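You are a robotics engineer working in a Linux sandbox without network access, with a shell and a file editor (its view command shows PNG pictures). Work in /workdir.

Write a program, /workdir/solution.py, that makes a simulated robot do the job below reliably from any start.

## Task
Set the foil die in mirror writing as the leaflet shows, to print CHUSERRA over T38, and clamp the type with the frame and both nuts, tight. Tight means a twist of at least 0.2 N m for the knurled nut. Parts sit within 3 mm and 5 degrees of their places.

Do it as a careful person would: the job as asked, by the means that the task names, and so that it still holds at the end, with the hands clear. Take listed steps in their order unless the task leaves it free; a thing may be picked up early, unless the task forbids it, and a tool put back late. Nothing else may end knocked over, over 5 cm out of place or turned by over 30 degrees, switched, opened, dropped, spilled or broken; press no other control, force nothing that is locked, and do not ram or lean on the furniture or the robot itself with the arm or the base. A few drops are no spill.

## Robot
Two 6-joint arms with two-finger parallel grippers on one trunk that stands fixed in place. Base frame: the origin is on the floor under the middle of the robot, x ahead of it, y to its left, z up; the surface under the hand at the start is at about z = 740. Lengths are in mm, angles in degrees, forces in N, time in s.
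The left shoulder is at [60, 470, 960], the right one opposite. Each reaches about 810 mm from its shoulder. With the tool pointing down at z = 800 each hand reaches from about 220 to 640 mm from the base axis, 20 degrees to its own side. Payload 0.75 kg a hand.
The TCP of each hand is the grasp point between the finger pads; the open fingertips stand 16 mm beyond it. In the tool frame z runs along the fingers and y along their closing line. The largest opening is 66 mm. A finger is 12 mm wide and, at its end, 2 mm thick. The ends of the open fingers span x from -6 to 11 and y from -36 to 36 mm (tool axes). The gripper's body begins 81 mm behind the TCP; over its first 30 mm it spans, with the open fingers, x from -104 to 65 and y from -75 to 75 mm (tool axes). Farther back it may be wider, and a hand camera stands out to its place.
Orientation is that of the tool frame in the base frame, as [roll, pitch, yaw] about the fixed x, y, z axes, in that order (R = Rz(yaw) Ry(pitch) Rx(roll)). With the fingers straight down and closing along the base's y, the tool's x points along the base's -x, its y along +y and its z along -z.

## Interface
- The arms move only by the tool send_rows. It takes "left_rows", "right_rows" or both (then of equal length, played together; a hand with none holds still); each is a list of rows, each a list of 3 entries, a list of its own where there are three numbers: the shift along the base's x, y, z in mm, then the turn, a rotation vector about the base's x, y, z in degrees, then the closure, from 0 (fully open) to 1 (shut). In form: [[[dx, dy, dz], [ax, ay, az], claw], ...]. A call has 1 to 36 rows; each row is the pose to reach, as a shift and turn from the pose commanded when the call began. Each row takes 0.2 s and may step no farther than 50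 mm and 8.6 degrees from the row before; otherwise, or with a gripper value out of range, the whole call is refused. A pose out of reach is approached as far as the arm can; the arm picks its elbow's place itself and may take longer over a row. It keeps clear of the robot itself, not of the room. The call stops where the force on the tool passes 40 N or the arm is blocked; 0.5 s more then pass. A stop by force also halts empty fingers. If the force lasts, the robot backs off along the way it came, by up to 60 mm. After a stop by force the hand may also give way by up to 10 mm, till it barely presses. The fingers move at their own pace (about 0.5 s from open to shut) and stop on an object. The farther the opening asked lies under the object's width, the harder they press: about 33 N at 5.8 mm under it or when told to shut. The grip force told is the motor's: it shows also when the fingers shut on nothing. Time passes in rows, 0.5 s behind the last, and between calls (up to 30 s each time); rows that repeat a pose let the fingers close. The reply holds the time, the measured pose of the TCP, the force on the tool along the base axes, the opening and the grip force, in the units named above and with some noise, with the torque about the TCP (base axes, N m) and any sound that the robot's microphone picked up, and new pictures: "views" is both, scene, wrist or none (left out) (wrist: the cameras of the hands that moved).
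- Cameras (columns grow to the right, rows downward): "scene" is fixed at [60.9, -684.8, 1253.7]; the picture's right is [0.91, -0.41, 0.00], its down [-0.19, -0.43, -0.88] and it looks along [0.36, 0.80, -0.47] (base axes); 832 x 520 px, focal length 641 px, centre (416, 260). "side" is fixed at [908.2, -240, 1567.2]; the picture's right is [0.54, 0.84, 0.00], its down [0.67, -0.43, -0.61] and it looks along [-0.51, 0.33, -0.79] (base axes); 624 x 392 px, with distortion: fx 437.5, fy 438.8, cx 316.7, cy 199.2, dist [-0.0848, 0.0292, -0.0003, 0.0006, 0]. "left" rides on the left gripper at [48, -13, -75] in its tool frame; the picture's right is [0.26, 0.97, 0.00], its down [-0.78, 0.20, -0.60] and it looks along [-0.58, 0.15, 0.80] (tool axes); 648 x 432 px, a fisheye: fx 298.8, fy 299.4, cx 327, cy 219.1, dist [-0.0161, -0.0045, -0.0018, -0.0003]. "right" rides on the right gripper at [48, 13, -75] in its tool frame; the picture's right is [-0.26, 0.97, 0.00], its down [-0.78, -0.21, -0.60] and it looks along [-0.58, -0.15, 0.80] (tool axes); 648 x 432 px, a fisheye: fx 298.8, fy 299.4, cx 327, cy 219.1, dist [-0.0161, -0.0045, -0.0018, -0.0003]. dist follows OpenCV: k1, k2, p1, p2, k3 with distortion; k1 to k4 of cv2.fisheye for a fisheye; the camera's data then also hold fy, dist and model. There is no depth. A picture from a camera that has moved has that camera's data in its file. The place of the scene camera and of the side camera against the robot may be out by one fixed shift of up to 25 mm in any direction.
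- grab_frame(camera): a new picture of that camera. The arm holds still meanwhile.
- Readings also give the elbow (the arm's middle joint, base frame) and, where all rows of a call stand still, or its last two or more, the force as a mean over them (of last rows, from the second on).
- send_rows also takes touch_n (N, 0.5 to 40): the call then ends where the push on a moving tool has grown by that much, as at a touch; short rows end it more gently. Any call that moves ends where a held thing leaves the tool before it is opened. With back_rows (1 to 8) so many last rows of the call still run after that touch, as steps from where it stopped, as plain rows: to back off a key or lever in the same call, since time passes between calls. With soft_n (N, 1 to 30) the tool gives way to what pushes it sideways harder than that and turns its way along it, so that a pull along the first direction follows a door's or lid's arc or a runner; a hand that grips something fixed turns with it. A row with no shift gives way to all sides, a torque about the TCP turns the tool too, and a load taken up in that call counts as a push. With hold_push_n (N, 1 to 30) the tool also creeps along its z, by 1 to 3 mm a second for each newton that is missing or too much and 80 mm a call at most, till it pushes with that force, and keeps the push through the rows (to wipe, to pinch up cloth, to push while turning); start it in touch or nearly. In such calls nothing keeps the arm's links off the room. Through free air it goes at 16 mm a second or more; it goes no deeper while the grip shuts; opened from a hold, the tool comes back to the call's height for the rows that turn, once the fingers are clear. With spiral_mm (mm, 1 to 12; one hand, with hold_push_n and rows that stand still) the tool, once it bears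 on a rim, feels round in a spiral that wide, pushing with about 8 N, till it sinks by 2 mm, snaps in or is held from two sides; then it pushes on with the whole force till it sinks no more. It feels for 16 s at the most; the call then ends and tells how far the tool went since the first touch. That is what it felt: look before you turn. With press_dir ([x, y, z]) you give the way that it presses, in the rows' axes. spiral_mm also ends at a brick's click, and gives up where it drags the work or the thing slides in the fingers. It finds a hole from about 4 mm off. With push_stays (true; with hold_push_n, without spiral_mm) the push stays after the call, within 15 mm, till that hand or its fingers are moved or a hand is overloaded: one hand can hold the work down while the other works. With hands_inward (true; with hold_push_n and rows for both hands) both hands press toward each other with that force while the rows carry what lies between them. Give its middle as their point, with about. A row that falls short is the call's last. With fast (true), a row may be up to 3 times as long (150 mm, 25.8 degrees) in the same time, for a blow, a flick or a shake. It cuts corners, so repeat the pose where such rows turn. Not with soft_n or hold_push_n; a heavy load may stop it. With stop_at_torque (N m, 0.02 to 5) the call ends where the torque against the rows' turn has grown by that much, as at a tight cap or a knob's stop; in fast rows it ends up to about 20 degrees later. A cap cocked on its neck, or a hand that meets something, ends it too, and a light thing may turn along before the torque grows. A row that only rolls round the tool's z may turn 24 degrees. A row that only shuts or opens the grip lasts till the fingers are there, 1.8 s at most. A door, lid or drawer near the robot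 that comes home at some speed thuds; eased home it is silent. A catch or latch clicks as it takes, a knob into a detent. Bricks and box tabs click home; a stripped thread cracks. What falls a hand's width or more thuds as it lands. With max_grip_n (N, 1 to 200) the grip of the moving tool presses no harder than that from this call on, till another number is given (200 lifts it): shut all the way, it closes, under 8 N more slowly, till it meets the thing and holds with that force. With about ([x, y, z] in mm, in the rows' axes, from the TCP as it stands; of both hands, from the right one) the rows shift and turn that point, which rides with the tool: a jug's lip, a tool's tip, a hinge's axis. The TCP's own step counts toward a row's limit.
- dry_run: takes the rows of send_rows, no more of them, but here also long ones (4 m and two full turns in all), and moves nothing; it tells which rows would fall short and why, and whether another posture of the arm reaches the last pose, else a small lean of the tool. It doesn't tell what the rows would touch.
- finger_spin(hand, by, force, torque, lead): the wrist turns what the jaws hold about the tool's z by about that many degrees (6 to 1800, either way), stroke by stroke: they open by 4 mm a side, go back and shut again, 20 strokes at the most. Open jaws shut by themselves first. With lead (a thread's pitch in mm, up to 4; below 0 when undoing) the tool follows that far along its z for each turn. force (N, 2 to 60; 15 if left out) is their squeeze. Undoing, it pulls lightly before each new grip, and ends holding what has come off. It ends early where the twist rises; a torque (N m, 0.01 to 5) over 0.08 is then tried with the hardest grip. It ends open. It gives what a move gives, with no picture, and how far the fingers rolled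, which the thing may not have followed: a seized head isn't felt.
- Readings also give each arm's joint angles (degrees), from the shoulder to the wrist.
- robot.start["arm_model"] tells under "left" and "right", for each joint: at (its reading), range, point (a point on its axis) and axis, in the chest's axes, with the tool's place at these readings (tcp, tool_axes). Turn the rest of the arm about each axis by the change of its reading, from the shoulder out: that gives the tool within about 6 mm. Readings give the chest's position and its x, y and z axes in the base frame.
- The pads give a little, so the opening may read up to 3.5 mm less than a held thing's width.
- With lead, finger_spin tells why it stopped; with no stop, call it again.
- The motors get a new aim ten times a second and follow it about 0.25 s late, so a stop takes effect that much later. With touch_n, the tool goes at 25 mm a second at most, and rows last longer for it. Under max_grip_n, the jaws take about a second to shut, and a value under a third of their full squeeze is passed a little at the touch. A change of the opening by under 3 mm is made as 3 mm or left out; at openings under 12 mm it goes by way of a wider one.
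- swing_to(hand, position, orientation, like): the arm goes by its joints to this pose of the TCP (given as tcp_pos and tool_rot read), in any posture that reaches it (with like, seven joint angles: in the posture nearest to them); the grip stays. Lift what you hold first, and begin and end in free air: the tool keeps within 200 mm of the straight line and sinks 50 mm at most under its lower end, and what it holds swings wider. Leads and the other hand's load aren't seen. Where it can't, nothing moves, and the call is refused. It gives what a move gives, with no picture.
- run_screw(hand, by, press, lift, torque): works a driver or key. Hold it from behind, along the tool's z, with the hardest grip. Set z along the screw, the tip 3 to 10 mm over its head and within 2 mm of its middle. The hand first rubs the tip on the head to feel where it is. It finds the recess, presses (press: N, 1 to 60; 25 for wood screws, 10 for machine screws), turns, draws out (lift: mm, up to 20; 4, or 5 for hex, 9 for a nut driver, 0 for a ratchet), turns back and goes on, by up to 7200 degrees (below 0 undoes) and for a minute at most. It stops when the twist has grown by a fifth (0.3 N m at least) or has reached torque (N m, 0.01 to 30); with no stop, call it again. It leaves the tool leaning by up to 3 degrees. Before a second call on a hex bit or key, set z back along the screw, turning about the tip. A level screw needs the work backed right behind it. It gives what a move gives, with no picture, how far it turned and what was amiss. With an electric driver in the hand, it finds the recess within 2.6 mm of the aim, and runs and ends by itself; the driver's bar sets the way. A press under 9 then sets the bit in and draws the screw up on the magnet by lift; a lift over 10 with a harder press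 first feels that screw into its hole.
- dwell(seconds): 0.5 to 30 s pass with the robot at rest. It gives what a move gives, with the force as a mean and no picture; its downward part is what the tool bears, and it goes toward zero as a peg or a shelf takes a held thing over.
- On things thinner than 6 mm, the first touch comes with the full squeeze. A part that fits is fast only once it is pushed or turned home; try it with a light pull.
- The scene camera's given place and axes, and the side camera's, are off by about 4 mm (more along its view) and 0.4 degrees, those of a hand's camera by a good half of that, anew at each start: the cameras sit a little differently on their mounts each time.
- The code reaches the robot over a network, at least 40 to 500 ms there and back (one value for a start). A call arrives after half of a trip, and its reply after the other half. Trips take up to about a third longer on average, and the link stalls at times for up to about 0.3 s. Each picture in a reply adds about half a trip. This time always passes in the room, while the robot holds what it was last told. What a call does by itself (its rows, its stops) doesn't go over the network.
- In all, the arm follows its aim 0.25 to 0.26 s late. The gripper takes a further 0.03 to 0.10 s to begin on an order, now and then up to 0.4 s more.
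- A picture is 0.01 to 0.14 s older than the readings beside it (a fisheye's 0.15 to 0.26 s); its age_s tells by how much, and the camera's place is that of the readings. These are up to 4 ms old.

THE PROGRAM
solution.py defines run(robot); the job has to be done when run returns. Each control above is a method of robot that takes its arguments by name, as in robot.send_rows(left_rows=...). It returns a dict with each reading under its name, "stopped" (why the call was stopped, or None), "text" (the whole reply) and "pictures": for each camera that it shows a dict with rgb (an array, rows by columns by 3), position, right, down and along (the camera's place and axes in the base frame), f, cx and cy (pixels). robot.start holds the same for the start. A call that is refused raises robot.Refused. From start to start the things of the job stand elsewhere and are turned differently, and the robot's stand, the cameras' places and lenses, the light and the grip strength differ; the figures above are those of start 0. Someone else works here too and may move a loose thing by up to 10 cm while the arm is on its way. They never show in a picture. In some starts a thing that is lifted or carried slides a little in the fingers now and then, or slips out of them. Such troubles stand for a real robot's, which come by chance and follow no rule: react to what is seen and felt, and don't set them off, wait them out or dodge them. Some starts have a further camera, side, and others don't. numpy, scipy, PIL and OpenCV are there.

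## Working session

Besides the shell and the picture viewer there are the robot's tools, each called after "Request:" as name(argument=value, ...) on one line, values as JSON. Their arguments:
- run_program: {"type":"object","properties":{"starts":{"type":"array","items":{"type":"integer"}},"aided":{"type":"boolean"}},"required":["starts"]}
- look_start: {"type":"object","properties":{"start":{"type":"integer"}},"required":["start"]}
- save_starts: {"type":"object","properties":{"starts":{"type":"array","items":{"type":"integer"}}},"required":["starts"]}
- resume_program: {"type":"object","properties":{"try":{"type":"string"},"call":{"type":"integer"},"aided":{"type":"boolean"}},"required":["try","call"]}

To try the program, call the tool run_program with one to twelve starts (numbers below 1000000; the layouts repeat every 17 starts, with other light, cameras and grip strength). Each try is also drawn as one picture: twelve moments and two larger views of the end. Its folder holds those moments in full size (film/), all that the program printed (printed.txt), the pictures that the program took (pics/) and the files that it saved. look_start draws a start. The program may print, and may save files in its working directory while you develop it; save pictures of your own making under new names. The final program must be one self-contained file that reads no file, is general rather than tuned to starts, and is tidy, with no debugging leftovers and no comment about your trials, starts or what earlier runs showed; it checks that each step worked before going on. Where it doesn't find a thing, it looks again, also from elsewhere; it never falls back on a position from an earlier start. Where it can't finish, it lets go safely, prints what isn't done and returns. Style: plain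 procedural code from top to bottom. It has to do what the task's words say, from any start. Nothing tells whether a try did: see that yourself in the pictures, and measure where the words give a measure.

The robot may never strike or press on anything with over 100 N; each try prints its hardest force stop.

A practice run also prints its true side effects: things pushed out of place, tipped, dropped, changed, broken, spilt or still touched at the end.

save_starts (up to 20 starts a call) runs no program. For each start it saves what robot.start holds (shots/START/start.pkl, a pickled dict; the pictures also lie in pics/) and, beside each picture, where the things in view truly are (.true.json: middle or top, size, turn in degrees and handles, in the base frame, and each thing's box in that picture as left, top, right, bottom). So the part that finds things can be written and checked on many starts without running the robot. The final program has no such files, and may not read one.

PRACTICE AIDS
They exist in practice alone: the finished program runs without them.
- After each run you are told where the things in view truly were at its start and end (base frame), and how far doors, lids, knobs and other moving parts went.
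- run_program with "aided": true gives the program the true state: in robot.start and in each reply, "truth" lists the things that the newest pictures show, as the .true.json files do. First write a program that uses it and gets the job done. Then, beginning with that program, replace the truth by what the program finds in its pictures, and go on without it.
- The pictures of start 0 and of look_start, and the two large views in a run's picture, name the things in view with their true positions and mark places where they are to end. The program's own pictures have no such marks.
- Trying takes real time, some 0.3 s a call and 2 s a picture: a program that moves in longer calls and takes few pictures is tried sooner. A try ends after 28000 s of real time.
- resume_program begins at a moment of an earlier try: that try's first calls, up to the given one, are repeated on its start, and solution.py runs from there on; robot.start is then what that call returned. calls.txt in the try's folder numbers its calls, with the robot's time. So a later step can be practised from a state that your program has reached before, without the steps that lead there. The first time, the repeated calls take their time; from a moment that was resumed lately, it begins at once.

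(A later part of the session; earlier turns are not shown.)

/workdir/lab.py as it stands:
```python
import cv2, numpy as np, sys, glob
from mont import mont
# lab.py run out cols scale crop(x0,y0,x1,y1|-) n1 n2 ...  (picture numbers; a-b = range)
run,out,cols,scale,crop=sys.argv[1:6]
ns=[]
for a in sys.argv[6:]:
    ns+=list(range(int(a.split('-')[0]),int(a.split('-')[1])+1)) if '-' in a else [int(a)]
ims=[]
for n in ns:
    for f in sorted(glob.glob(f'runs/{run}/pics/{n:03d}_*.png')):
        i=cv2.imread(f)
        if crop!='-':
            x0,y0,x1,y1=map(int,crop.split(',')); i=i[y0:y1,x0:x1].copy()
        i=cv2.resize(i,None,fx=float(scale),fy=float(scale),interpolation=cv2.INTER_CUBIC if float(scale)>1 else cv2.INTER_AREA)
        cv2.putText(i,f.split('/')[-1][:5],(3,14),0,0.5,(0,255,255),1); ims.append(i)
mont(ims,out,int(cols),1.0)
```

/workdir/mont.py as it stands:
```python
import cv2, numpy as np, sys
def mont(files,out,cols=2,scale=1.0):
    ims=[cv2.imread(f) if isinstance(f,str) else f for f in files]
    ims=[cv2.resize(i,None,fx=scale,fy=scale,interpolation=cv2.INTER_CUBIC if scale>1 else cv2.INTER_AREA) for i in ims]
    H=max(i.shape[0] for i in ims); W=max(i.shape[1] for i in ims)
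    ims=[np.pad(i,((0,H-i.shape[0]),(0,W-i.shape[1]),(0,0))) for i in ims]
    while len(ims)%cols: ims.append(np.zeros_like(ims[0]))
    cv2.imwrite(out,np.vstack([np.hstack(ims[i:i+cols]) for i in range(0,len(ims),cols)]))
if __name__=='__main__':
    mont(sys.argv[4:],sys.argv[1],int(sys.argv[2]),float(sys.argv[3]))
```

View /tmp/a.png

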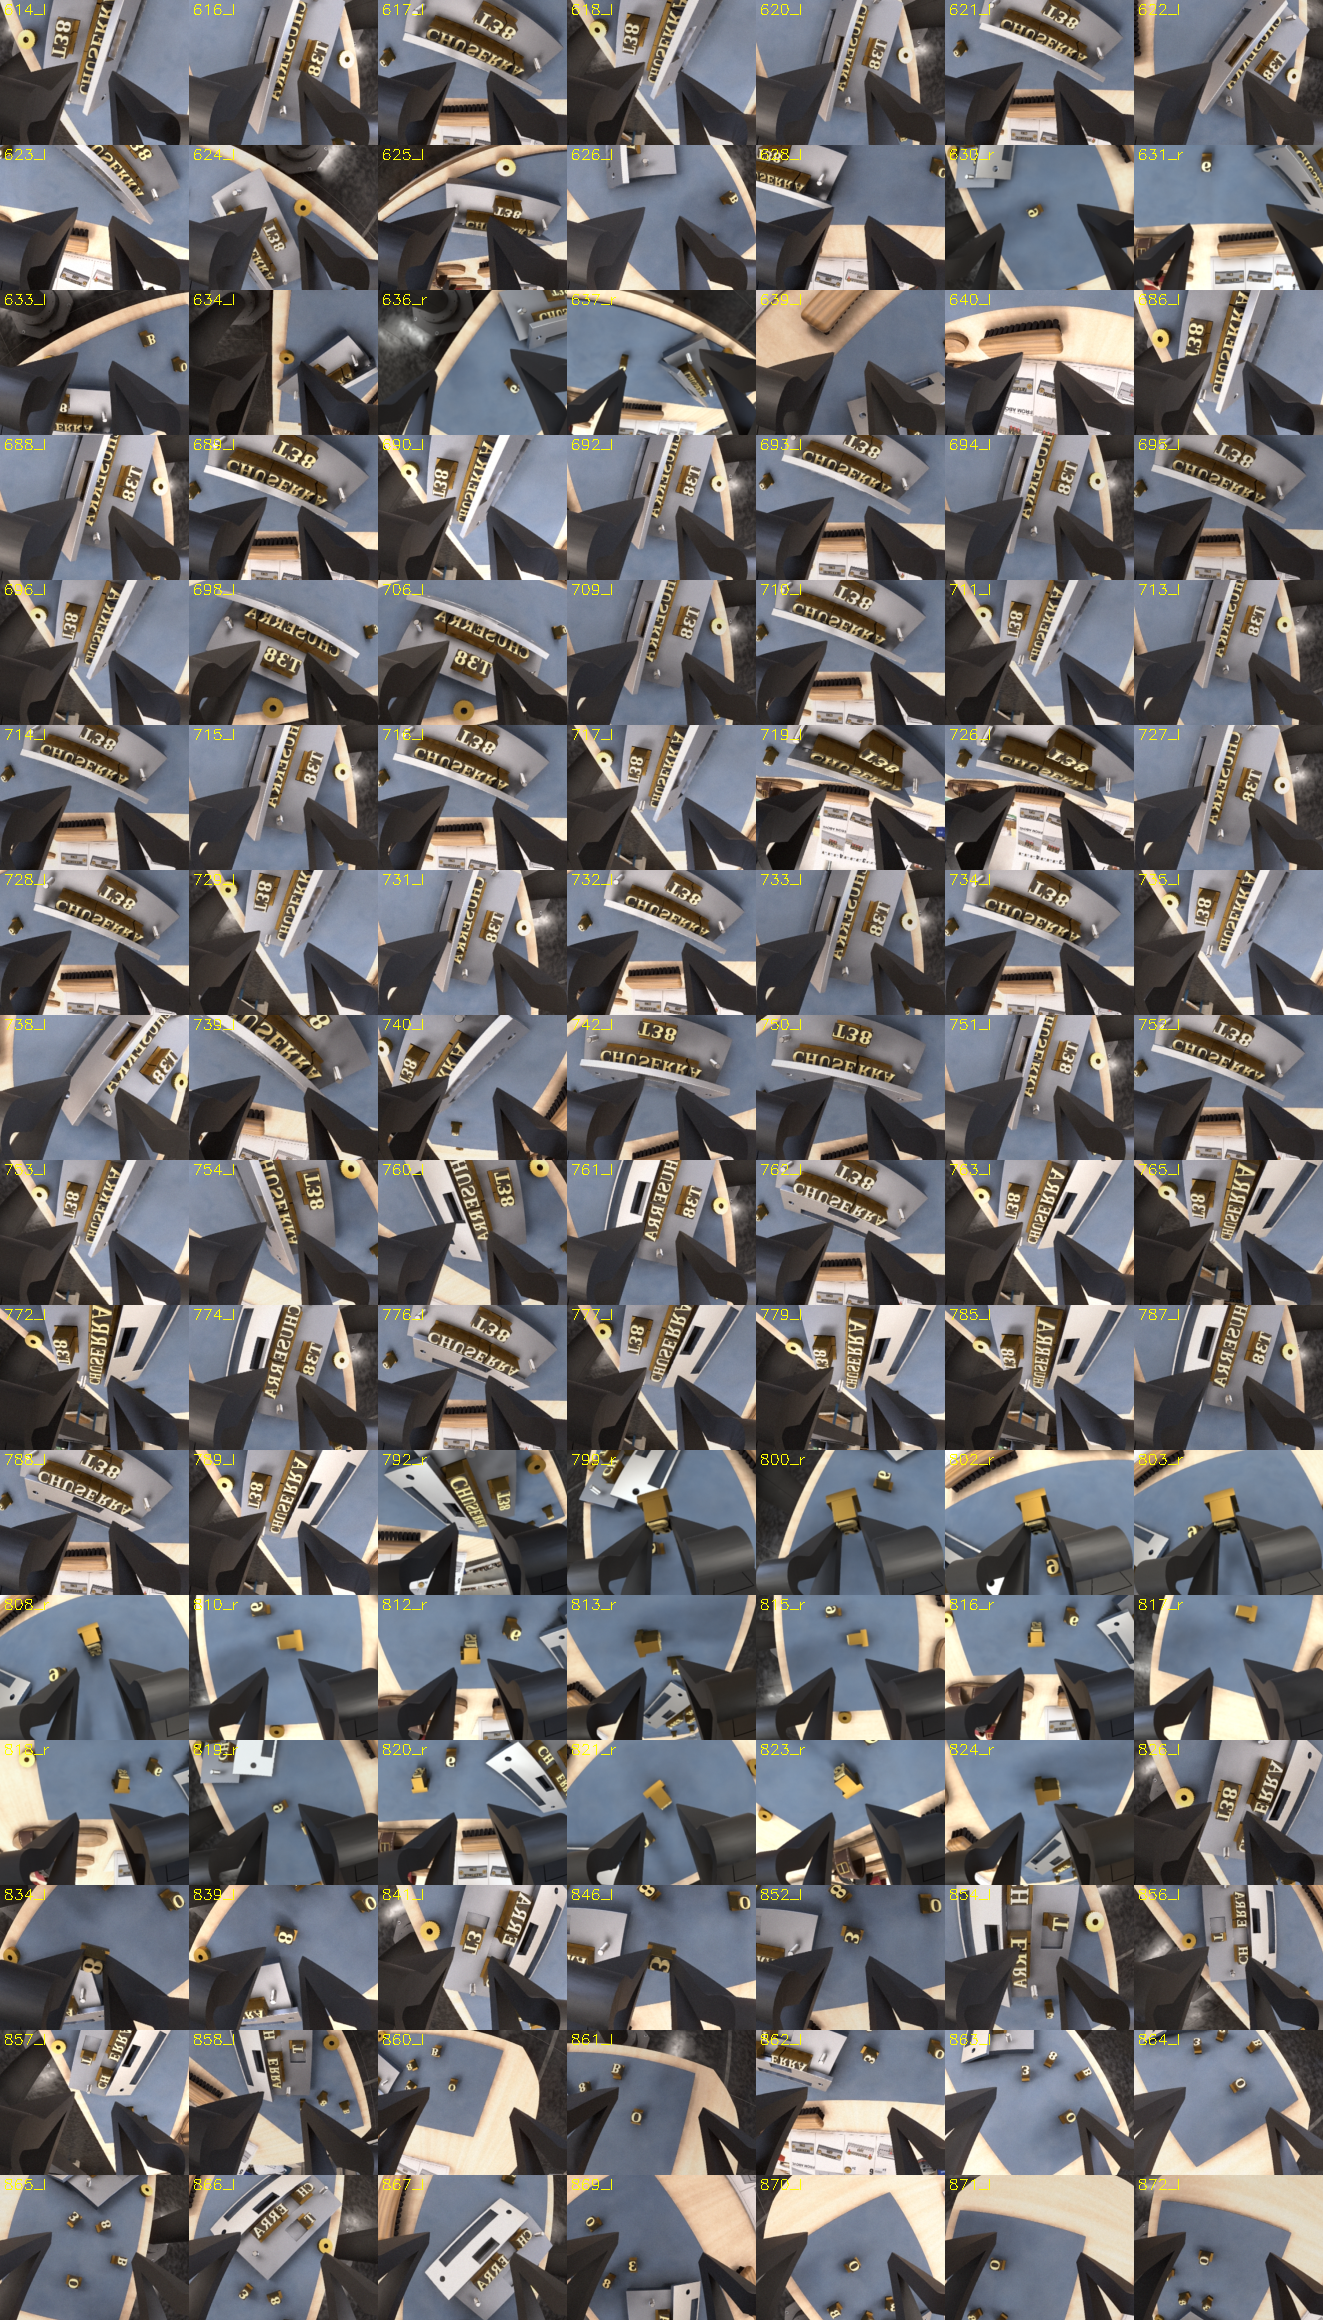

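```bash
cd /workdir && sed -n 1,185p p/55_find.py
```

```text
# ---------------------------------------------------------------- finding the things

LEVEL = [0.01, 0.01, 6, 3, 3, 0.01]
FREE = [5, 5, 6, 3, 3, 2]


def place(thing):
    """The middle of a thing."""
    return thing.pose[:3, 3] + thing.pose[:3, 2] * {"type": 13, "nut": 5}.get(thing.kind, 0)


def near(thing, distance):
    return [other for other in S.things if other is not thing and norm(place(other) - place(thing)) < distance]


def of_kind(*kinds):
    return [thing for thing in S.things if thing.kind in kinds]


def loose(*kinds):
    return [thing for thing in of_kind(*kinds) if not thing.seat]


def part_in(seat):
    return next((thing for thing in S.things if thing.seat is seat), None)


def riders(thing):
    """What sits in the holder goes with it."""
    return [other for other in S.things if other.seat and thing.kind == "holder"]


def set_pose(thing, pose):
    for rider in riders(thing):
        rider.pose = pose @ inverse(thing.pose) @ rider.pose
    thing.pose = pose


def ground(points, without=()):
    """The height of the table, mat or plate under some points."""
    height = np.full(points.shape[:-1], TABLE)
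    for thing in [S.mat] + [plate for plate in of_kind("holder", "frame") if plate not in without]:
        corner, local = thing.shape.points.max(0) - [1.5, 1.5, 0], apply(inverse(thing.pose), points)
        top = np.where(in_rows(local, 29), POCKET_FLOOR, HOLDER_TOP) if thing.kind == "holder" else corner[2]
        height = np.where((np.abs(local[..., :2]) < corner[:2]).all(-1), np.maximum(height, thing.pose[2, 3] + top), height)
    return height


def rested(poses, points):
    """The poses raised or lowered until the lowest of some points is on the ground."""
    points = apply(poses, points)
    return shift(0, 0, (ground(points) - points[..., 2]).max(-1)) @ poses


def top_view(views, channel, height, step):
    """The mean of a channel over all views, on a level grid round the mat; also the grid and how well it is seen."""
    x, y = np.meshgrid(np.arange(-156, 250, step), np.arange(-460, 460, step))
    points = apply(S.mat.pose, np.dstack([x, y, np.full(x.shape, height - MAT)]))
    total, weights = np.zeros(x.shape), np.full(x.shape, 1e-6)
    for view in views:
        spots, sight = project(view, points), view.pose[:3, 3] - points
        weight = sample(view.clear, spots) * unit(sight)[..., 2] ** 2 * np.minimum(230 / norm(sight), 1) ** 2
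        total, weights = total + weight * sample(getattr(view, channel), spots), weights + weight
    return np.float32(total / weights), points, weights


def views_of(views, spot, count, blockers=()):
    """The nearest views that show the surroundings of a spot."""
    corners = spot + np.stack(grid([-11, 11], [-11, 11], [-4, 9]), 1)
    shown = []
    for view in views:
        eye = view.pose[:3, 3]
        free = sample(view.clear, project(view, corners)) > 0.99
        for blocker in blockers:
            free &= ~hidden(eye, corners, blocker)
        if free.sum() >= 6 and norm(eye - spot) < 340:
            shown.append(view)
    return sorted(shown, key=lambda view: norm(view.pose[:3, 3] - spot))[:count]


def refit(thing, views, spread, reaches=(5, 3, 2, 2), **options):
    """Moves a thing onto its edges in the views. Tells the share of its edge points that agree."""
    parts = [thing] + [rider for rider in riders(thing) if rider.kind == "frame"]
    motion, share = fit(views, parts, spread, reaches, [other for other in near(thing, 150) if other not in parts], **options)
    set_pose(thing, motion @ thing.pose)
    return share


def refit_from(poses, thing, views, spread, reaches=(5, 3, 2, 2), favour=0.0, **options):
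    """Refits a thing from each of some poses and keeps the outcome where most edge points agree, with some favour for the first."""
    trials = []
    for pose in poses:
        set_pose(thing, pose)
        share = refit(thing, views, spread, reaches, **options)
        count = len(edge_misses(views[0], thing, [], 2)[0])
        trials.append((count * (share + (0 if trials else favour)), share, thing.pose))
    _, share, pose = best_of(trials)
    set_pose(thing, pose)
    return share


def slid(thing, view, spot, twist):
    """The pose that suits a view best, for a plate that may have slid a little and turned about a spot."""
    x, y, yaw = grid(*[np.arange(-span, span + 0.1, 1.25) for span in (10, 10, twist)])
    motions = shift(spot[0] + x, spot[1] + y, 0) @ turn(Z, yaw) @ shift(-spot[0], -spot[1], 0)
    return scan(view, [thing] + riders(thing), [view.arm.load] if view.arm.load else [], motions) @ thing.pose


def steel_patches(views, plate):
    """Poses of the holder or the frame, flat on the three steel patches in front of the leaflet that are most like it."""
    length, width, top = plate.shape.points.max(0)
    steel, points, weights = top_view(views, "steel", MAT + top, 3)
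    steel *= np.minimum(weights * 3, 1).astype(np.float32) * (ground(points, [plate] + riders(plate)) <= MAT)
    steel[:, -20:] = 0
    x, y = np.meshgrid(*[np.arange(-36, 37) * 3] * 2)
    candidates, poses = [], []
    for yaw in range(0, 180, 4):
        along, across = np.abs(np.moveaxis(np.dstack([x, y]) @ turn(Z, yaw)[:2, :2], -1, 0))
        pattern = np.where((along < length) & (across < width), 1, np.where((along < length + 12) & (across < width + 12), -0.8, 0))
        pattern[(plate.kind == "frame" or bool(riders(plate))) & (along < 60) & (np.abs(across - ROW_Y) < 9)] = 0
        match = cv2.filter2D(steel, -1, np.float32(pattern), borderType=cv2.BORDER_CONSTANT)
        candidates.append((match.max(), yaw, points.reshape(-1, 3)[match.argmax()]))
    for _, yaw, spot in sorted(candidates, key=lambda candidate: -candidate[0]):
        if all(norm(spot[:2] - pose[:2, 3]) > 25 for pose in poses):
            poses.append(shift(*spot[:2], MAT) @ turn(Z, yaw + heading(S.mat.pose)))
    return poses[:3]


def covered(views, kind, poses):
    """For each pose, the solid area that a thing would cover in the views less any other area, and the share that this makes."""
    points, normals = apply(poses, SKINS[kind][:, :3]), SKINS[kind][:, 3:] @ np.swapaxes(poses[..., :3, :3], -1, -2)
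    solid = whole = 0
    for view in views:
        area = np.maximum(np.sum(normals * unit(view.pose[:3, 3] - poses[..., None, :3, 3]), -1), 0)
        solid, whole = solid + np.sum(area * sample(view.solid, project(view, points)), -1), whole + area.sum(-1)
    return solid / len(views), solid / np.maximum(whole, 1)


def bred(poses, rate, shake, count):
    """The best pose after some rounds of keeping the best few and shaking them, ever less, by a turn and a level shift."""
    chance = np.random.default_rng(0)
    for size in (1, 0.7, 0.5, 0.3):
        poses = np.repeat(poses[np.argsort(-rate(poses))[:count]], 20, 0)
        steps = chance.normal(0, size, (len(poses), 5)) * shake * (np.arange(len(poses)) % 20 > 0)[:, None]
        poses[:, :3, :3] = Rotation.from_rotvec(steps[:, :3], degrees=True).as_matrix() @ poses[:, :3, :3]
        poses[:, :2, 3] += steps[:, 3:]
    return poses[rate(poses).argmax()]


def propped_frames(views):
    """Poses of the frame, fallen on other things near its last place, that cover the most steel which is not the holder's."""
    views, chart = views_of(views, place(S.frame) + 35 * UP, 5), room_without(S.frame).tight
    for view in views:
        holder = painted(view, corners(S.holder), 2) & ~painted(view, [box for thing in riders(S.holder) for box in corners(thing)])
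        view.solid = np.where(holder, np.minimum(view.steel, 0.1), view.steel)
    lying_on = lambda poses: shift(0, 0, -headroom(chart, poses, SKINS["frame"][:, :3] - 8 * UP)) @ poses
    rate = lambda poses: covered(views, "frame", lying_on(poses))[0]
    found, chance = [], np.random.default_rng(0)
    for sector in range(0, 360, 30) if views else ():
        x, y, yaw, pitch, roll = chance.uniform(-1, 1, (5, 1500)) * np.c_[[90, 90, 15, 30, 40]]
        poses = shift(x, y, 0) @ shift(*place(S.frame)) @ turn(Z, sector + yaw) @ turn(Y, pitch) @ turn(X, roll)
        for shake in ([9, 9, 8, 10, 10], [4, 4, 3, 3, 3]):
            poses = bred(poses, rate, shake, 12)[None]
        found.append((rate(poses)[0], lying_on(poses)[0]))
    return [pose for _, pose in sorted(found, key=lambda entry: -entry[0])[:4]]


def find_plate(views, plate):
    """Moves the holder or the frame to the steel whose edges suit it best. Tells whether any does."""
    spread, found = LEVEL if plate.kind == "holder" else FREE, [(0.5, False, plate.pose)]
    facing = plate.pose[:3, 0] * bool(riders(plate))
    fallen = propped_frames(views) + [S.holder.pose @ shift(0, 0, FRAME_SEAT)] if plate is S.frame else []
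    for pose in steel_patches(views, plate) + fallen:
        shown = views_of(views, pose[:3, 3] + 10 * UP, 4)
        for end in (0, 180) if shown else ():
            set_pose(plate, pose @ turn(Z, end))
            starts = [plate.pose, slid(plate, shown[0], pose[:3, 3], 5)]
            refit_from(starts, plate, shown, spread, (10, 7, 5, 3))
            share, points = refit(plate, shown, spread), apply(plate.pose, plate.shape.points)
            if plate is S.holder or (points[:, 2] > ground(points) - 7).all():
                found.append((share + 0.04 * plate.pose[:3, 0] @ facing, True, plate.pose))
    _, there, pose = best_of(found)
    set_pose(plate, pose)
    return there
```

```bash
cd /workdir && python3 lab.py 036_start110 /tmp/a.png 6 0.5 110,0,540,330 404-424 433-450 478-511
```

```text
(no output)
```

View /tmp/a.png

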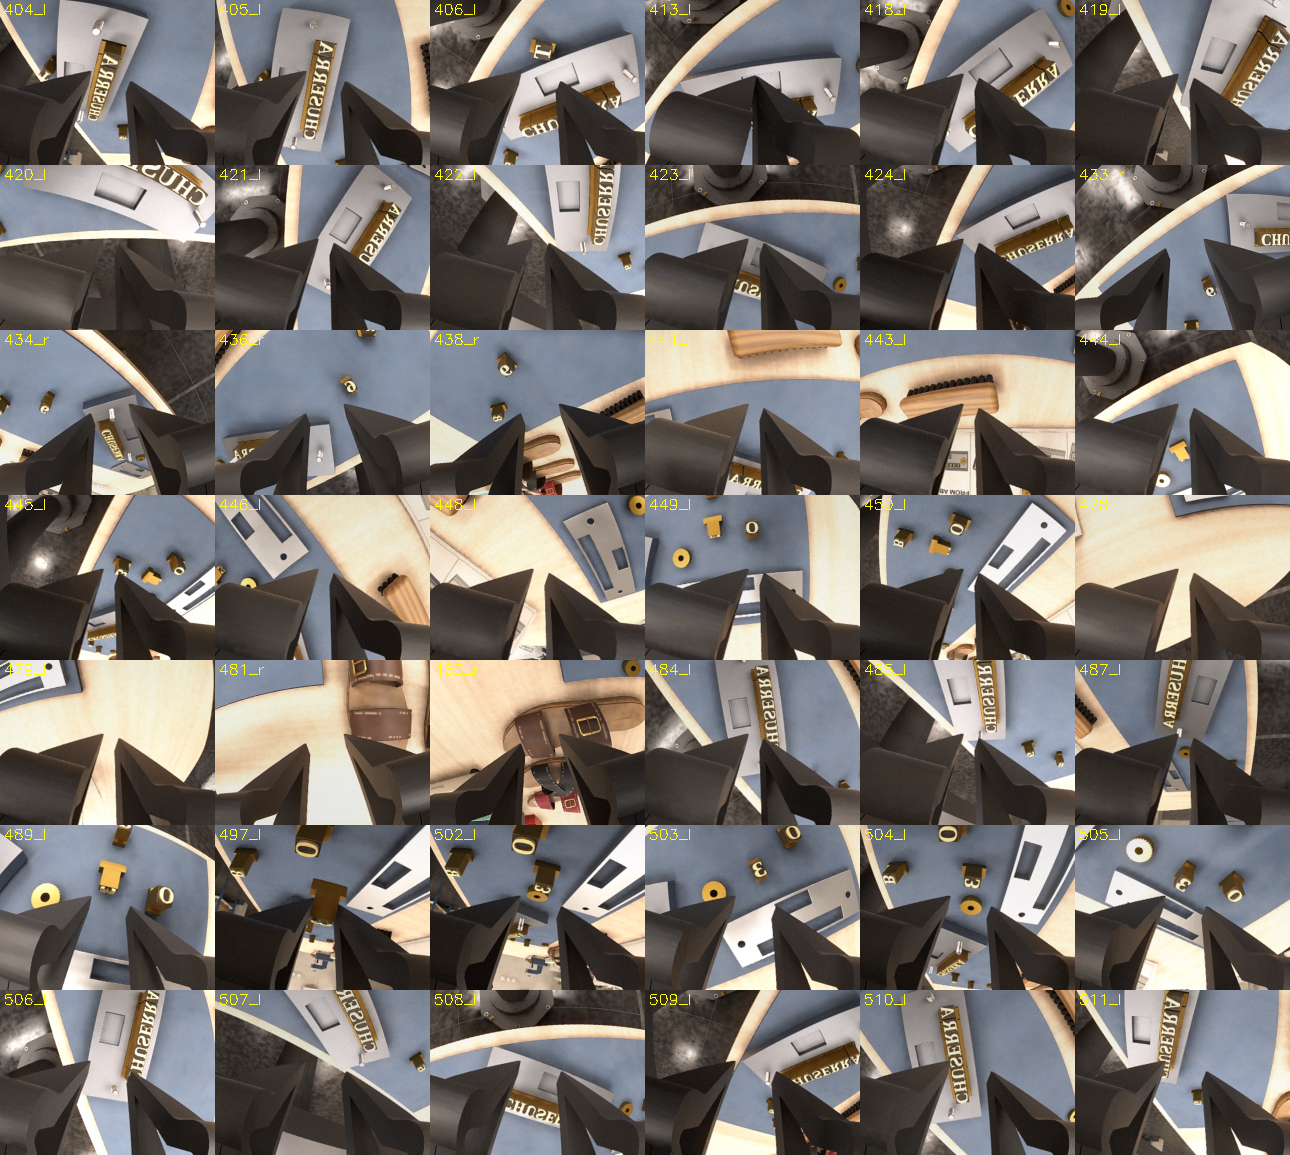

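```bash
cd /workdir && sed -n 1,68p p/62_room.py; sed -n 90,131p p/62_room.py; cat tslip.py
```

```text
# ---------------------------------------------------------------- keeping clear of things

CELL = 1.5
# Room left for the brush, the sandals and the leaflet behind the mat: middle, yaw, half length and width, height.
BEHIND_MAT = [(179, -48, -82, 75, 24, 42), (189, -308, -87, 128, 45, 78), (330, -330, 0, 90, 170, 80), (400, 30, 0, 142, 200, 250)]
ROBOT_MOUNT = [(190, -700, 700, 852), (175, 350, 590, 1000), (175, -590, -350, 1000)]  # front edge, sides, top
FINGER_POINTS = np.array([(x, y, z) for z in (16.4, 13, 9, 4, -2, -10) for y in (1.8 - 0.1 * z, 9.7 - 0.41 * z)
                          for x in np.linspace(0.355 * z - 7.7, 9.8 - 0.2 * z, 3 if z > 5 else 4)])
KNUCKLE_POINTS = np.array([(x, 9.7 - 0.41 * z, z) for z in (-20, -34, -50) for x in (0.355 * z - 7.7, 0, 9.8 - 0.3 * z)])
BODY_POINTS = np.array([(x, y, z) for x, across, z in ((65, 22, -78), (45, 30, -72), (22, 75, -81), (-22, 75, -81), (-50, 22, -81),
                                                       (-75, 22, -83), (-104, 22, -90), (-90, 22, -125), (50, 30, -130),
                                                       (-30, 30, -165), (30, 30, -165), (-30, 30, -215), (30, 30, -215))
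                        for y in np.linspace(-across, across, across // 9 + 1)])


def corners(thing):
    """The eight corners of each box of a thing."""
    return apply(thing.pose, thing.shape.boxes[:, np.stack(grid([0, 1], [0, 1], [0, 1]), 1), [0, 1, 2]])


def cells(points):
    return (points[..., :2] + [0, 750]) / CELL


def mapped(chart, points):
    column, row = np.moveaxis(np.rint(cells(points)).astype(int), -1, 0)
    return chart[np.clip(row, 0, len(chart) - 1), np.clip(column, 0, chart.shape[1] - 1)]


def chart_heights(solids):
    heights = np.full((1000, 660), TABLE, np.float32)
    for solid in sorted(solids, key=lambda solid: solid[:, 2].max()):
        cv2.fillConvexPoly(heights, cv2.convexHull(np.int32(cells(solid) * 8)), solid[:, 2].max(), shift=3)
    return heights


def fixed_solids():
    """The tops of the robot's mount and of the things behind the mat."""
    return [rectangle(*size)[:, 0] for size in ROBOT_MOUNT] + [
        apply(S.mat.pose @ shift(x, y, TABLE - MAT) @ turn(Z, yaw), rectangle(length, -width, width, height)[:, 0])
        for x, y, yaw, length, width, height in BEHIND_MAT]


def room_without(*things):
    """Charts of the heights of all other things, widened by three margins, and of the distance from them on the mat."""
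    solids = [solid for thing in [S.mat] + S.things if thing not in things for solid in corners(thing)]
    heights = chart_heights(solids + fixed_solids())
    tight, roomy, wide = (cv2.dilate(heights, cv2.getStructuringElement(cv2.MORPH_ELLIPSE, (size, size))) for size in (3, 7, 15))
    free = (np.abs(heights - MAT) < 1) & (chart_heights(S.reserved) == TABLE)
    return Record(tight=tight, roomy=roomy, wide=wide, gap=cv2.distanceTransform(np.uint8(free), cv2.DIST_L2, 5) * CELL)


def brink(points):
    """How far some points lie out from the safe middle of the table, towards its edges."""
    x, y, _ = apply(inverse(S.mat.pose), points).T
    return np.hypot(np.maximum(-55 - x, 0), np.maximum(np.abs(y) - 290, 0))


def headroom(chart, tools, points):
    """How far the lowest of some points of the hand stays above what is under it."""
    points = apply(tools, points)
    return (points[..., 2] - mapped(chart, points)).min(-1)


def spread(points, widths):
    """Points of a finger on both fingers, for jaws of any array of openings."""
    both = np.concatenate([points, points * [1, -1, 1]])
    return both + np.sign(both * [0, 1, 0]) * np.asarray(widths)[..., None, None] / 2

def clearance(arm, tools, chart):
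    """How far the hand and its load stay above everything."""
    points = [spread(FINGER_POINTS, opening(arm)), spread(KNUCKLE_POINTS, opening(arm)), BODY_POINTS]
    if arm.load:
        points.append(apply(arm.hold, arm.load.shape.points[::5]))
    return headroom(chart, tools, np.concatenate(points))


def raised(arm, pose, height):
    return within_reach(arm, shift(0, 0, max(height - pose[2, 3], 0)) @ pose, REACH + 8)


def travel(arm, pose, **options):
    """Goes up, across at the lowest height that is clear, and down to a tool pose. The other arm first makes way."""
    for other in S.arms:
        if other is not arm:
            park(other)
    if arm.astray:
        anchor(arm, arm.goal)
    chart = room_without(arm.load).wide
    for height in MAT + np.array([85, 110, 140, 180]):
        start, end = raised(arm, arm.goal, height), raised(arm, pose, height)
        across = sweep(arm, start, end)
        if clearance(arm, true_pose(arm, across), chart).min() > 14:
            break
    up = [line(arm, arm.goal, start, 12)] if arm.goal[2, 3] < height - 1 else []
    down = [line(arm, end, pose, 12)] if pose[2, 3] < height - 1 else []
    arm.parked = False
    follow(arm, np.concatenate(up + [across] + down), **options)


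def parking_pose(arm):
    return shift(330, 450 * arm.side, 950) @ DOWN


def park(arm):
    if not arm.parked:
        travel(arm, parking_pose(arm))
        arm.parked = True


import pickle,glob,sys,numpy as np,types,re
class Rec: pass
types.Record=Rec
for f in sorted(glob.glob('runs/0*/log.pkl')):
    if len(sys.argv)>1 and not any(a in f for a in sys.argv[1:]): continue
    try: D=pickle.load(open(f,'rb'))
    except Exception as e: continue
    if len(D)!=4: continue
    LOG=D[0]
    for i,(k,kw,r) in enumerate(LOG):
        if r['stopped'] and 'left the tool' in r['stopped']:
            arm='left' if 'left_rows' in kw else 'right'
            p=np.array(r[arm+'_tcp_pos'])
            before=next((LOG[j][2]['truth'] for j in range(i-1,-1,-1) if LOG[j][2].get('truth')),None)
            after=next((LOG[j][2]['truth'] for j in range(i+1,len(LOG)) if LOG[j][2].get('truth')),None)
            ch=[]
            if before and after:
                for a in after:
                    if not any(b['name']==a['name'] and np.linalg.norm(np.subtract(b['centre'],a['centre']))<2 for b in before):
                        ch.append((a['name'],a['centre'],a['tilt']))
            print(f.split('/')[1],i+1,arm,p,r[arm+'_tool_rot'],'w',LOG[i-1][2][arm+'_grip_width'],'F',LOG[i-1][2][arm+'_finger_force'],r['stopped'][:18],len(kw[arm+'_rows']),re.findall('heard.*',r['text']),ch)
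```

```bash
cd /workdir && cat p/65_plan.py; sed -n 85,119p p/80_holder.py
```

```text
# ---------------------------------------------------------------- choosing grips and places

PAD = np.array([2.3, 0, 14])  # where the finger pads touch, in the tool frame
PLAY = 10.0  # how much wider than a thing the jaws open
REGRIP = 3.0  # the cost of setting a thing down on its way
# Ways to come at a grip when room or reach is short: spun or canted against the faces, or with less play; and their costs.
MAKESHIFTS = ([(0, 0, PLAY, 0), (0, 0, 6, 1.5)] + [(spin, 0, PLAY + 2, abs(spin) / 8) for spin in (-22, -11, 11, 22)]
              + [(0, cant, PLAY + 2, 2.5) for cant in (-15, 15)])
UPRIGHT = np.eye(4)[None]
ROCKING = np.r_[UPRIGHT, turn(X, np.array([-22, -11, 11, 22])), turn(Y, np.array([-7, 7]))]  # a type let go so comes upright
LYING = {"type": np.r_[turn(Y, np.array([-90, 90])), turn(X, np.array([-102.5, 102.5]))], "nut": turn(Y, np.array([90, 180]))}


def grips_on(thing):
    """All ways to hold a thing: the tool's poses in the thing's frame, the widths gripped and the costs.

    An upright type is held off its middle, so that the fingers keep clear of its neighbour in the row.
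    """
    if thing.kind == "type":
        ways = [(0, (0, 19) if lying(thing) else (-2, 20.5), 16, 0, 100), (90, (0, 15), WIDTHS.get(thing.glyph, 14), 0, 140)]
        ways += [] if standing(thing) else [(0, (0, 4.5), 24, 100, 150)]
    elif thing.kind == "nut":
        ways = [(yaw, (0, 5), NUT_WIDTH, 0, 180 if lying(thing) else 50) for yaw in range(0, 180, 30)]
    else:
        ways = [(0, (0, 4.2), width, 0, 40) for width in (60, 18.4)]
    grips = [(shift(x, 0, z) @ turn(Z, yaw + end) @ DOWN @ turn(Y, tilt) @ shift(*-PAD - [0, 0, back]), width, back / 4)
             for yaw, (x, z), width, least, most in ways for end in (0, 180)
             for tilt in range(-most, most + 1, 10) if abs(tilt) >= least for back in (0, 2)]
    return [np.array(column) for column in zip(*grips)]


def askew(tools, spin, cant):
    """Tool poses turned about the pads: spun about the upright, then canted about the tool's x."""
    pads = tools @ shift(*PAD)
    return placed(turn(Z, spin) @ pads, pads[..., :3, 3]) @ turn(X, cant) @ shift(*-PAD)


def efforts(tools, widths, room):
    """The effort of tool poses for the left arm and, behind those along the last axis, for the right arm."""
    return np.concatenate([effort(arm, tools, np.minimum(widths, WIDEST), room) for arm in S.arms], -1)


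def place_efforts(places, grips, widths, room):
    """The effort of setting a thing down at each of some places, with each arm and grip."""
    return np.concatenate([efforts(some[:, None] @ grips, widths + PLAY, room) for some in np.array_split(places, len(places) // 50 + 1)])


def easiest(costs, choices):
    """The arm and the choice with the lowest of some efforts."""
    arm, index = divmod(costs.argmin(), len(choices))
    return S.arms[arm], choices[index]


def free_places(thing, postures, step, room):
    """Poses of a thing on free parts of the mat, and their costs."""
    x, y, yaw = grid(np.arange(-96, 97, step), np.arange(-288, 289, step), np.arange(0, 360, 30))
    postures = shift(0, 0, -apply(postures, thing.shape.points)[..., 2].min(1)) @ postures
    poses = ((S.mat.pose @ shift(x, y, 0) @ turn(Z, yaw))[:, None] @ postures).reshape(-1, 4, 4)
    gap = mapped(room.gap, apply(poses, thing.shape.points[::7])).min(1)
    cost = np.maximum(25 - gap, 0) / 12 + norm(poses[:, :3, 3] - place(thing)) / 500 + lean(poses) % 90 / 12 + brink(poses[:, :3, 3]) / 20
    return poses[gap > 9], cost[gap > 9]


def standing(thing):
    return lean(thing.pose) < 8


def lying(thing):
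    return lean(thing.pose) > 45


def seat_efforts(seat, grips, widths, room):
    """The effort of putting a part into its seat with each arm and grip. The hand had better not lean over a neighbour."""
    cost = efforts(S.holder.pose @ seat.ways[:, :, None] @ grips, widths + PLAY, room).mean(1).min(0)
    leaning = seat.shyness * np.maximum(-grips[:, 0, 2] - 0.1, 0)
    return cost + np.tile(np.where((widths == seat.width) & (lean(grips) > 179 - seat.tilt), leaning, np.inf), 2)


def weariness(tools):
    """The cost of coming at a thing once more in a way that has been tried in vain more than once."""
    tries = sum((norm(difference(tools, tool)) < 25 for tool in S.vain), np.zeros(len(tools)))
    return 2 * np.maximum(tries - 1, 0)


def plan_move(thing, seat, without=()):
    """The next move on the easiest way of a thing into its seat or, with no seat, to a free place, upright; or None."""
    room, seat = room_without(thing, *without), None if lying(thing) else seat
    grips, widths, extra = grips_on(thing)
    picks = np.array([efforts(askew(thing.pose @ grips, spin, cant), widths + play, room) + np.tile(extra + cost * (widths / 16) ** 2, 2)
                      for spin, cant, play, cost in MAKESHIFTS])
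    pick, extra = picks.min(0) + np.tile(weariness(thing.pose @ grips), 2), np.tile(extra, 2)
    if np.isinf(pick.min()):
        return None
    if seat:
        places, left = np.zeros((0, 4, 4)), np.zeros(0)
        finish = seat_efforts(seat, grips, widths, room)
    else:
        places, left = free_places(thing, ROCKING, 48, room) if lying(thing) else free_places(thing, UPRIGHT, 24, room)
        finish = np.min(place_efforts(places, grips, widths, room) + left[:, None], 0, initial=np.inf)
    to_go = finish
    if (pick + finish).min() > REGRIP + 2:
        stops, costs = free_places(thing, LYING[thing.kind], 48, room) if lying(thing) else free_places(thing, UPRIGHT, 24, room)
        holding = place_efforts(stops, grips, widths, room)
        for _ in range(2):
            onward = costs + REGRIP + (holding + extra + to_go).min(1)
            to_go = np.minimum(finish, np.min(holding + onward[:, None], 0, initial=np.inf))
        places, left = np.r_[places, stops], np.r_[left, onward]
    best = (pick + to_go).argmin()
    if np.isinf(pick + to_go)[best]:
        return None
    spin, cant, play, _ = MAKESHIFTS[picks[:, best].argmin()]
    arm, index = easiest(pick + to_go, range(len(grips)))
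    twist = inverse(thing.pose @ grips[index]) @ askew(thing.pose @ grips[index], spin, cant)
    return Record(arm=arm, grip=grips[index], twist=twist, width=widths[index], jaws=min(widths[index] + play, WIDEST),
                  seat=seat if finish[best] <= to_go[best] else None, places=places, left=left)


def best_place(arm, plan):
    """Of the planned places, the one that suits the way in which the thing now lies in the fingers."""
    room = room_without(arm.load)
    crowded = mapped(room.gap, apply(plan.places, arm.load.shape.points[::7])).min(1) < 9
    for grip in (inverse(arm.hold), plan.grip):
        cost = effort(arm, plan.places @ grip, min(plan.width + PLAY, WIDEST), room) + plan.left + np.where(crowded, np.inf, 0)
        if np.isfinite(cost).any():
            return plan.places[cost.argmin()]
    return None


    """Draws the frame towards an arm, with the shut fingers in the higher of its windows."""
    yaw, tilt = grid(np.arange(0, 360, 15), np.arange(-40, 41, 5))
    window = lambda: max(apply(S.frame.pose, np.array([(0, ROW_Y, 4), (0, -ROW_Y, 4)])), key=lambda spot: spot[2])
    hooks = turn(Z, yaw) @ DOWN @ turn(Y, tilt) @ shift(0, 0, -FINGER_POINTS[:, 2].max())
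    cost = efforts(shift(*window()) @ hooks, 0, room_without(S.frame))
    if np.isinf(cost.min()):
        raise Unfinished("the frame is out of reach")
    arm, hook = easiest(cost, hooks)
    step = 35 * unit((arm.shoulder - window()) * [1, 1, 0])
    if way_is_clear(S.frame, shift(*step)[None] @ S.frame.pose):
        set_jaws(arm, WIDEST)
        if still_there(S.frame, look(arm, overlook(arm, shift(*window()) @ hook))):
            set_jaws(arm, 0)
            land(arm, shift(*window() + 15 * UP) @ hook, 1.2)
            move(arm, shift(*window() - 3 * UP) @ hook, pace=3)
            set_pose(S.frame, shift(*pull(arm, step, 6)) @ S.frame.pose)
            move(arm, shift(0, 0, 40) @ arm.goal)
            set_jaws(arm, WIDEST)
        find_again(S.frame)


def holder_in_reach():
    """One step of walking the holder, stud by stud, to where the arms reach it; its way is cleared first. Tells if it is there."""
    if stud_reach(S.holder.pose) < REACH - (10 if S.holder.target is not None else 4):
        S.holder.target, S.reserved = None, []
        return True
    if S.holder.target is None:
        S.holder.target = holder_target()
    if way_is_clear(S.holder, way_of_holder(S.holder.target[None])[0]):
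        steps = (apply(S.holder.target, STUDS) - apply(S.holder.pose, STUDS)) * [1, 1, 0]
        end = norm(steps).argmax()
        drag(end, unit(steps[end]) * np.clip(norm(steps[end]), 10, 30))
    return False
```

```bash
cd /workdir; ls -l --time-style=+%H:%M runs/036_start*/printed.txt runs/036_start109/solution.py | awk '{print $6,$7}' | tr '\n' ' '; echo; python3 tslip.py 029 030 031 035 2>&1 | sed "s/'//g;s/letter //g;s/ type//g;s/held thing left th//;s/figure //g" | cut -c1-210 | head -60; cat exp/x_drop.py exp/x_res.py; cat d2.py
```

```text
13:55 runs/036_start109/printed.txt 13:55 runs/036_start109/solution.py 14:40 runs/036_start110/printed.txt 14:40 runs/036_start111/printed.txt 13:55 runs/036_start112/printed.txt 13:55 runs/036_start113/printed.txt 13:54 runs/036_start114/printed.txt 13:55 runs/036_start115/printed.txt 13:54 runs/036_start116/printed.txt 13:54 runs/036_start117/printed.txt 13:54 runs/036_start118/printed.txt 14:24 runs/036_start119/printed.txt 13:54 runs/036_start120/printed.txt 
029_start27 186 right [ 376.5 -263.3  810.3] [-179.4, 2.3, 123.2] w 15.5 F 9.7 stopped in row 11  11 [] [(r, [383.0, -279.0, 755.0], 90)]
029_start29 306 left [446.5 284.3 833.2] [177.1, -15.9, 112.1] w 15.6 F 9.0 stopped in row 10  32 [] [(r, [472.0, 312.0, 758.0], 103)]
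029_start29 394 right [ 540.  -183.7  833.3] [-169.7, -17.7, -16.0] w 15.4 F 8.8 stopped in row 11  32 [] [(t, [537.0, -232.0, 755.0], 90)]
029_start35 328 right [ 451.  -321.6  797.5] [175.7, -0.3, -166.5] w 15.5 F 9.2 stopped in row 8 ( 24 [] [(t, [442.0, -326.0, 762.0], 0)]
029_start35 445 left [565.  124.  887.5] [174.5, 11.7, 127.8] w 59.4 F 32.4 stopped in row 32  36 [] [(clamp frame, [622.0, 111.0, 751.0], 5)]
029_start37 151 right [ 458.5 -159.6  832.1] [176.1, 18.9, -106.1] w 13.3 F 8.7 stopped in row 23  30 [] [(t, [429.0, -146.0, 755.0], 90), (six, [422.0, -115.0, 762.0], 0)]
029_start39 48 right [376.6 -11.5 800.2] [177.7, 9.4, -153.3] w 15.5 F 8.0 stopped in row 17  36 [] [(u, [364.0, 3.0, 762.0], 0)]
029_start39 178 left [390.8 346.8 792.9] [178.7, -9.9, 122.0] w 15.5 F 8.0 stopped in row 21  32 [] [(s, [380.0, 353.0, 762.0], 0), (o, [422.0, 319.0, 762.0], 0)]
030_start43 86 left [436.6  23.6 792.7] [179.8, 15.0, 102.6] w 7.3 F 26.4 stopped in row 11  11 [] [(type holder, [463.0, 84.0, 768.0], 0), (type board, [492.0, 80.0, 744.0], 0)]
030_start43 102 left [417.3  39.3 792.9] [-179.7, 14.3, 87.4] w 7.3 F 25.9 stopped in row 5 ( 5 [] [(type holder, [447.0, 88.0, 768.0], 0)]
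030_start43 243 left [580.6 364.5 818. ] [-179.3, 0.1, 97.6] w 15.5 F 10.2 stopped in row 23  27 [] [(r, [579.0, 368.0, 762.0], 0)]
030_start46 264 right [ 519.5 -159.4  812. ] [-178.9, 10.4, -120.6] w 15.5 F 8.9 stopped in row 11  11 [] [(e, [519.0, -163.0, 762.0], 0)]
030_start46 428 right [ 531.8 -242.7  832.9] [-179.8, 20.9, -171.2] w 15.5 F 8.8 stopped in row 5 ( 17 [] [(eight, [533.0, -258.0, 762.0], 0), (six, [472.0, -115.0, 762.0], 0)]
030_start46 454 right [ 510.8 -149.6  839.5] [-176.4, 19.6, -142.4] w 15.5 F 9.1 stopped in row 10  18 [] [(eight, [528.0, -251.0, 754.0], 90), (six, [472.0, -115.0, 762.0], 0)]
031_start40 195 left [445.2 132.5 807.1] [-179.0, 19.0, 87.4] w 15.5 F 9.0 stopped in row 9 ( 11 [] [(s, [447.0, 127.0, 762.0], 0)]
031_start40 263 right [ 565.9 -115.4  805.9] [-179.9, 20.7, -162.1] w 13.9 F 9.0 stopped in row 9 ( 11 [] [(r, [566.0, -119.0, 762.0], 0)]
031_start52 44 right [ 535.9 -129.5  859.8] [174.8, 9.4, -145.5] w 15.5 F 10.1 stopped in row 12  20 [] [(u, [548.0, -171.0, 755.0], 90), (six, [471.0, -167.0, 762.0], 0)]
031_start52 205 left [530.8  18.3 829.2] [-179.9, 28.7, 121.2] w 15.5 F 9.7 stopped in row 6 ( 11 [] [(s, [527.0, 6.0, 758.0], 103)]
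031_start52 502 left [612.8 203.2 791.5] [-178.8, -14.5, 11.6] w 59.5 F 26.2 stopped in row 10  11 [] []
031_start56 153 left [423.6 236.4 835.7] [180.0, 0.5, -175.5] w 15.5 F 9.6 stopped in row 16  29 [] [(s, [426.0, 298.0, 758.0], 103), (b, [357.0, 272.0, 762.0], 0)]
031_start58 50 right [307.9 -89.7 794.9] [-177.3, 9.1, -77.0] w 15.5 F 9.2 stopped in row 17  34 [] [(c, [297.0, -101.0, 762.0], 0)]
031_start58 118 right [ 418.6 -135.5  811.3] [179.3, 16.6, -8.3] w 15.5 F 10.1 stopped in row 10  11 [] [(u, [391.0, -127.0, 755.0], 90)]
031_start58 190 left [455.2  -9.5 806.8] [-165.2, -8.9, -99.3] w 17.2 F 8.2 stopped in row 8 ( 11 [] [(s, [463.0, -13.0, 762.0], 0), (six, [364.0, -77.0, 762.0], 0)]
031_start58 235 left [324.7  99.3 820.1] [-178.9, 0.4, 4.5] w 15.5 F 8.6 stopped in row 23  25 [] [(e, [328.0, 98.0, 762.0], 0)]
031_start62 517 left [431.1 -14.8 845.9] [179.5, 13.8, 113.3] w 59.3 F 31.1 stopped in row 7 ( 11 [] [(clamp frame, [426.0, -7.0, 773.0], 0)]
031_start62 712 left [485.3  60.4 834.8] [-179.6, 11.1, 148.4] w 25.0 F 8.6 stopped in row 6 ( 13 [] [(knurled nut, [483.0, 61.0, 753.0], 0)]
031_start62 736 left [481.4  60.  793.9] [-179.7, 10.6, 144.3] w 24.7 F 8.6 stopped in row 9 ( 11 [] [(knurled nut, [480.0, 63.0, 753.0], 0)]
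035_start63 549 right [ 454.7 -147.6  817.5] [-178.7, 0.5, -129.8] w 23.6 F 8.2 stopped in row 4 ( 13 [] [(knurled nut, [454.0, -152.0, 753.0], 0)]
035_start66 392 left [514.4 261.7 786.4] [-179.7, 4.3, 38.6] w 59.5 F 32.9 stopped in row 7 ( 11 [] [(clamp frame, [510.0, 267.0, 752.0], 0)]
035_start67 187 right [ 346.3 -398.1  809.2] [-179.1, 0.9, -48.0] w 15.5 F 9.6 stopped in row 10  11 [] [(a, [348.0, -403.0, 762.0], 0)]
035_start67 349 left [459.4 185.4 780.9] [-179.8, -0.7, -178.3] w 17.8 F 32.9 stopped in row 9 ( 24 [] [(clamp frame, [458.0, 192.0, 752.0], 0)]
035_start67 397 right [ 388.1 -121.1  805.5] [179.3, 20.9, -92.0] w 59.4 F 32.3 stopped in row 7 ( 11 [] [(t, [368.0, -130.0, 777.0], 6), (three, [368.0, -117.0, 777.0], 6), (clamp frame, [385.0, -117.0, 775.0]
035_start70 468 right [ 496.5 -191.1  836.5] [179.1, -19.5, 98.0] w 15.6 F 8.7 stopped in row 8 ( 16 [] [(t, [494.0, -228.0, 762.0], 0)]
035_start73 288 left [394.1 220.6 804.4] [-179.0, 0.7, -119.1] w 15.6 F 9.7 stopped in row 8 ( 11 [] []
def drop_once(rng):
    S.frame.seat=None
    plan=plan_move(S.frame,None)
    if not plan: advance(S.frame,None); return False
    if not pick(S.frame,plan): return False
    arm=plan.arm
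    for _ in range(300):
        x,y,z,yaw=rng.uniform(-1,1,4)*[100,55,8,30]
        tool=tool_for(arm,shift(x,y,54+z)@turn(Z,yaw+180*rng.integers(2)))
        if np.isfinite(effort(arm,tool[None],66,room_without(S.frame))[0]): break
    travel(arm,tool); say('DROP',np.array([x,y,z,yaw]))
    set_jaws(arm,WIDEST)
    return True
def drops(types,frame,n,seed):
    rng=np.random.default_rng(seed)
    for i in range(n):
        persist('drop %d'%i,drop_once,rng)
        try: recover()
        except Mishap: recover()
        persist('rows %d'%i,rows_in_order,types)
def set_die(types,frame,nuts):
    for seat in types: persist("setting " + seat.name, fill, seat)
    drops(types,frame,NDROP,int(S.holder.pose[0,3]))
    persist('cover',cover_rows,types,frame)
NDROP=6
def load_state(f):
    keep=Unp(open(f,'rb')).load(); S.things,S.arms,S.mat,S.errors,S.holder=keep.things,keep.arms,keep.mat,keep.errors,keep.holder
    S.frame=of_kind('frame')[0]; S.reserved=getattr(keep,'reserved',[])
    for a in S.arms: vars(a).setdefault('force',FIRM)
    for k,v in dict(target=None,moved=False).items(): vars(S.holder).setdefault(k,v)
    types=type_seats(); frame,*nuts=clamp_seats()
    for t in S.things:
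        if t.seat: t.seat=min([s for s in types+[frame]+nuts if s.kind==t.kind],key=lambda s:norm(s.pose[:3,3]-t.seat.pose[:3,3]))
    return types,frame,nuts
def tru(name):
    return [(t['centre'],t['yaw'],t['tilt']) for t in TRUTH.get('now',[]) if name in t['name']]
def resume(f):
    types,frame,nuts=load_state(f)
    persist("bringing the holder within reach", holder_in_reach)
    if any(t.seat for t in of_kind('frame')): globals()['rows_in_order']=lambda s:True
    if not any(t.seat for t in S.things): types=type_seats()
    set_die(types,frame,nuts)
from dev import *
class Lazy(dict):
    def __missing__(s,n): s[n]=mkview(n); return s[n]
def mkview(n,margin=3):
    d=R.V[n]; arm=S.arms[d['arm']=='right']; arm.mat_colour=R.V[n]['colour']
    P=forward(arm,d['q']); rgb=np.ascontiguousarray(cv2.imread(f'{R.dir}/v{n}.png')[...,::-1])
    S.reply={'pictures':{arm.name:dict(rgb=rgb,f=d['focal'][0],fy=d['focal'][1],cx=d['centre'][0],cy=d['centre'][1],dist=d['lens'])},arm.name+'_tcp_pos':P[:3,3],arm.name+'_tool_rot':Rotation.from_matrix(P[:3,:3]).as_euler('xyz',degrees=True),arm.name+'_grip_width':d['opening']}
    v=new_view(arm,margin); v.n=n; v.truth=d['truth']; return v
R=Record()
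def openrun(d):
    R.dir=d if '/' in d else 'runs/'+d; R.LOG,R.V,mat,A=pickle.load(open(R.dir+'/log.pkl','rb')); mkarms()
    for arm,a in zip(S.arms,A): arm.error,arm.mount,arm.bias=a; arm.load=None; arm.direction=np.ones(6)
    S.mat=Record(kind='mat',shape=MAT_SHAPE,pose=mat); S.reserved=[]; S.vain=[]; S.things=[]; R.v=Lazy(); return R.v
def world(n):
    S.things=[]
    for kind,g,pose,seat,held in R.V[n]['things']:
        t=Record(kind=kind,glyph=g,pose=pose,seat=seat or None,examined=False,tipped=15<lean(pose)<60,shape=TYPE_SHAPES[g] if kind=='type' else dict(nut=NUT_SHAPE,holder=HOLDER_SHAPE,frame=FRAME_SHAPE)[kind]); S.things.append(t)
        if held: arm=S.arms[R.V[n]['arm']=='right']; arm.load=t; arm.hold=R.V[n]['hold']
        if kind=='holder': S.holder=t
        if kind=='frame': S.frame=t
def crop(v,p,im=None,r=60,sc=3):
    im=bgr(v) if im is None else im; k=im.shape[1]/648; c=(project(v,np.array(p,float))*k).astype(int); r=int(r*k)
    im=cv2.copyMakeBorder(im,r,r,r,r,cv2.BORDER_CONSTANT); c=np.clip(c,0,[648*k-1,432*k-1]).astype(int)
    return cv2.resize(im[c[1]:c[1]+2*r,c[0]:c[0]+2*r],None,fx=sc/k,fy=sc/k,interpolation=cv2.INTER_CUBIC)
def grey(a): return cv2.cvtColor(np.uint8(np.clip(a*127+127,0,255)),cv2.COLOR_GRAY2BGR)
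def ds(x): return f"<{x.glyph or x.kind} {place(x)} yaw {heading(x.pose):.0f} lean {lean(x.pose):.0f}>" if x else 'None'
import types as _t; _t.Record=Record
def state(f): return pickle.load(open(f,'rb'))
```

```bash
cd /workdir && cat > solution.py <<'E'
def run(robot):
    r=robot.start
    def show(r):
        print(r['stopped'], r['right_tcp_pos'], r['right_tool_rot'], r['right_grip_width'], r['right_finger_force'], r['right_force'])
        print([(t['name'],t['centre'],t['yaw'],t['tilt']) for t in r.get('truth') or [] if 'nut' in t['name'] or 'holder' in t['name']])
    print(r['text'][:900]); show(r)
    show(robot.send_rows(right_rows=[[[0,0,0],[0,0,0],1]]*2,views='wrist'))
E
```

```text
(no output)
```

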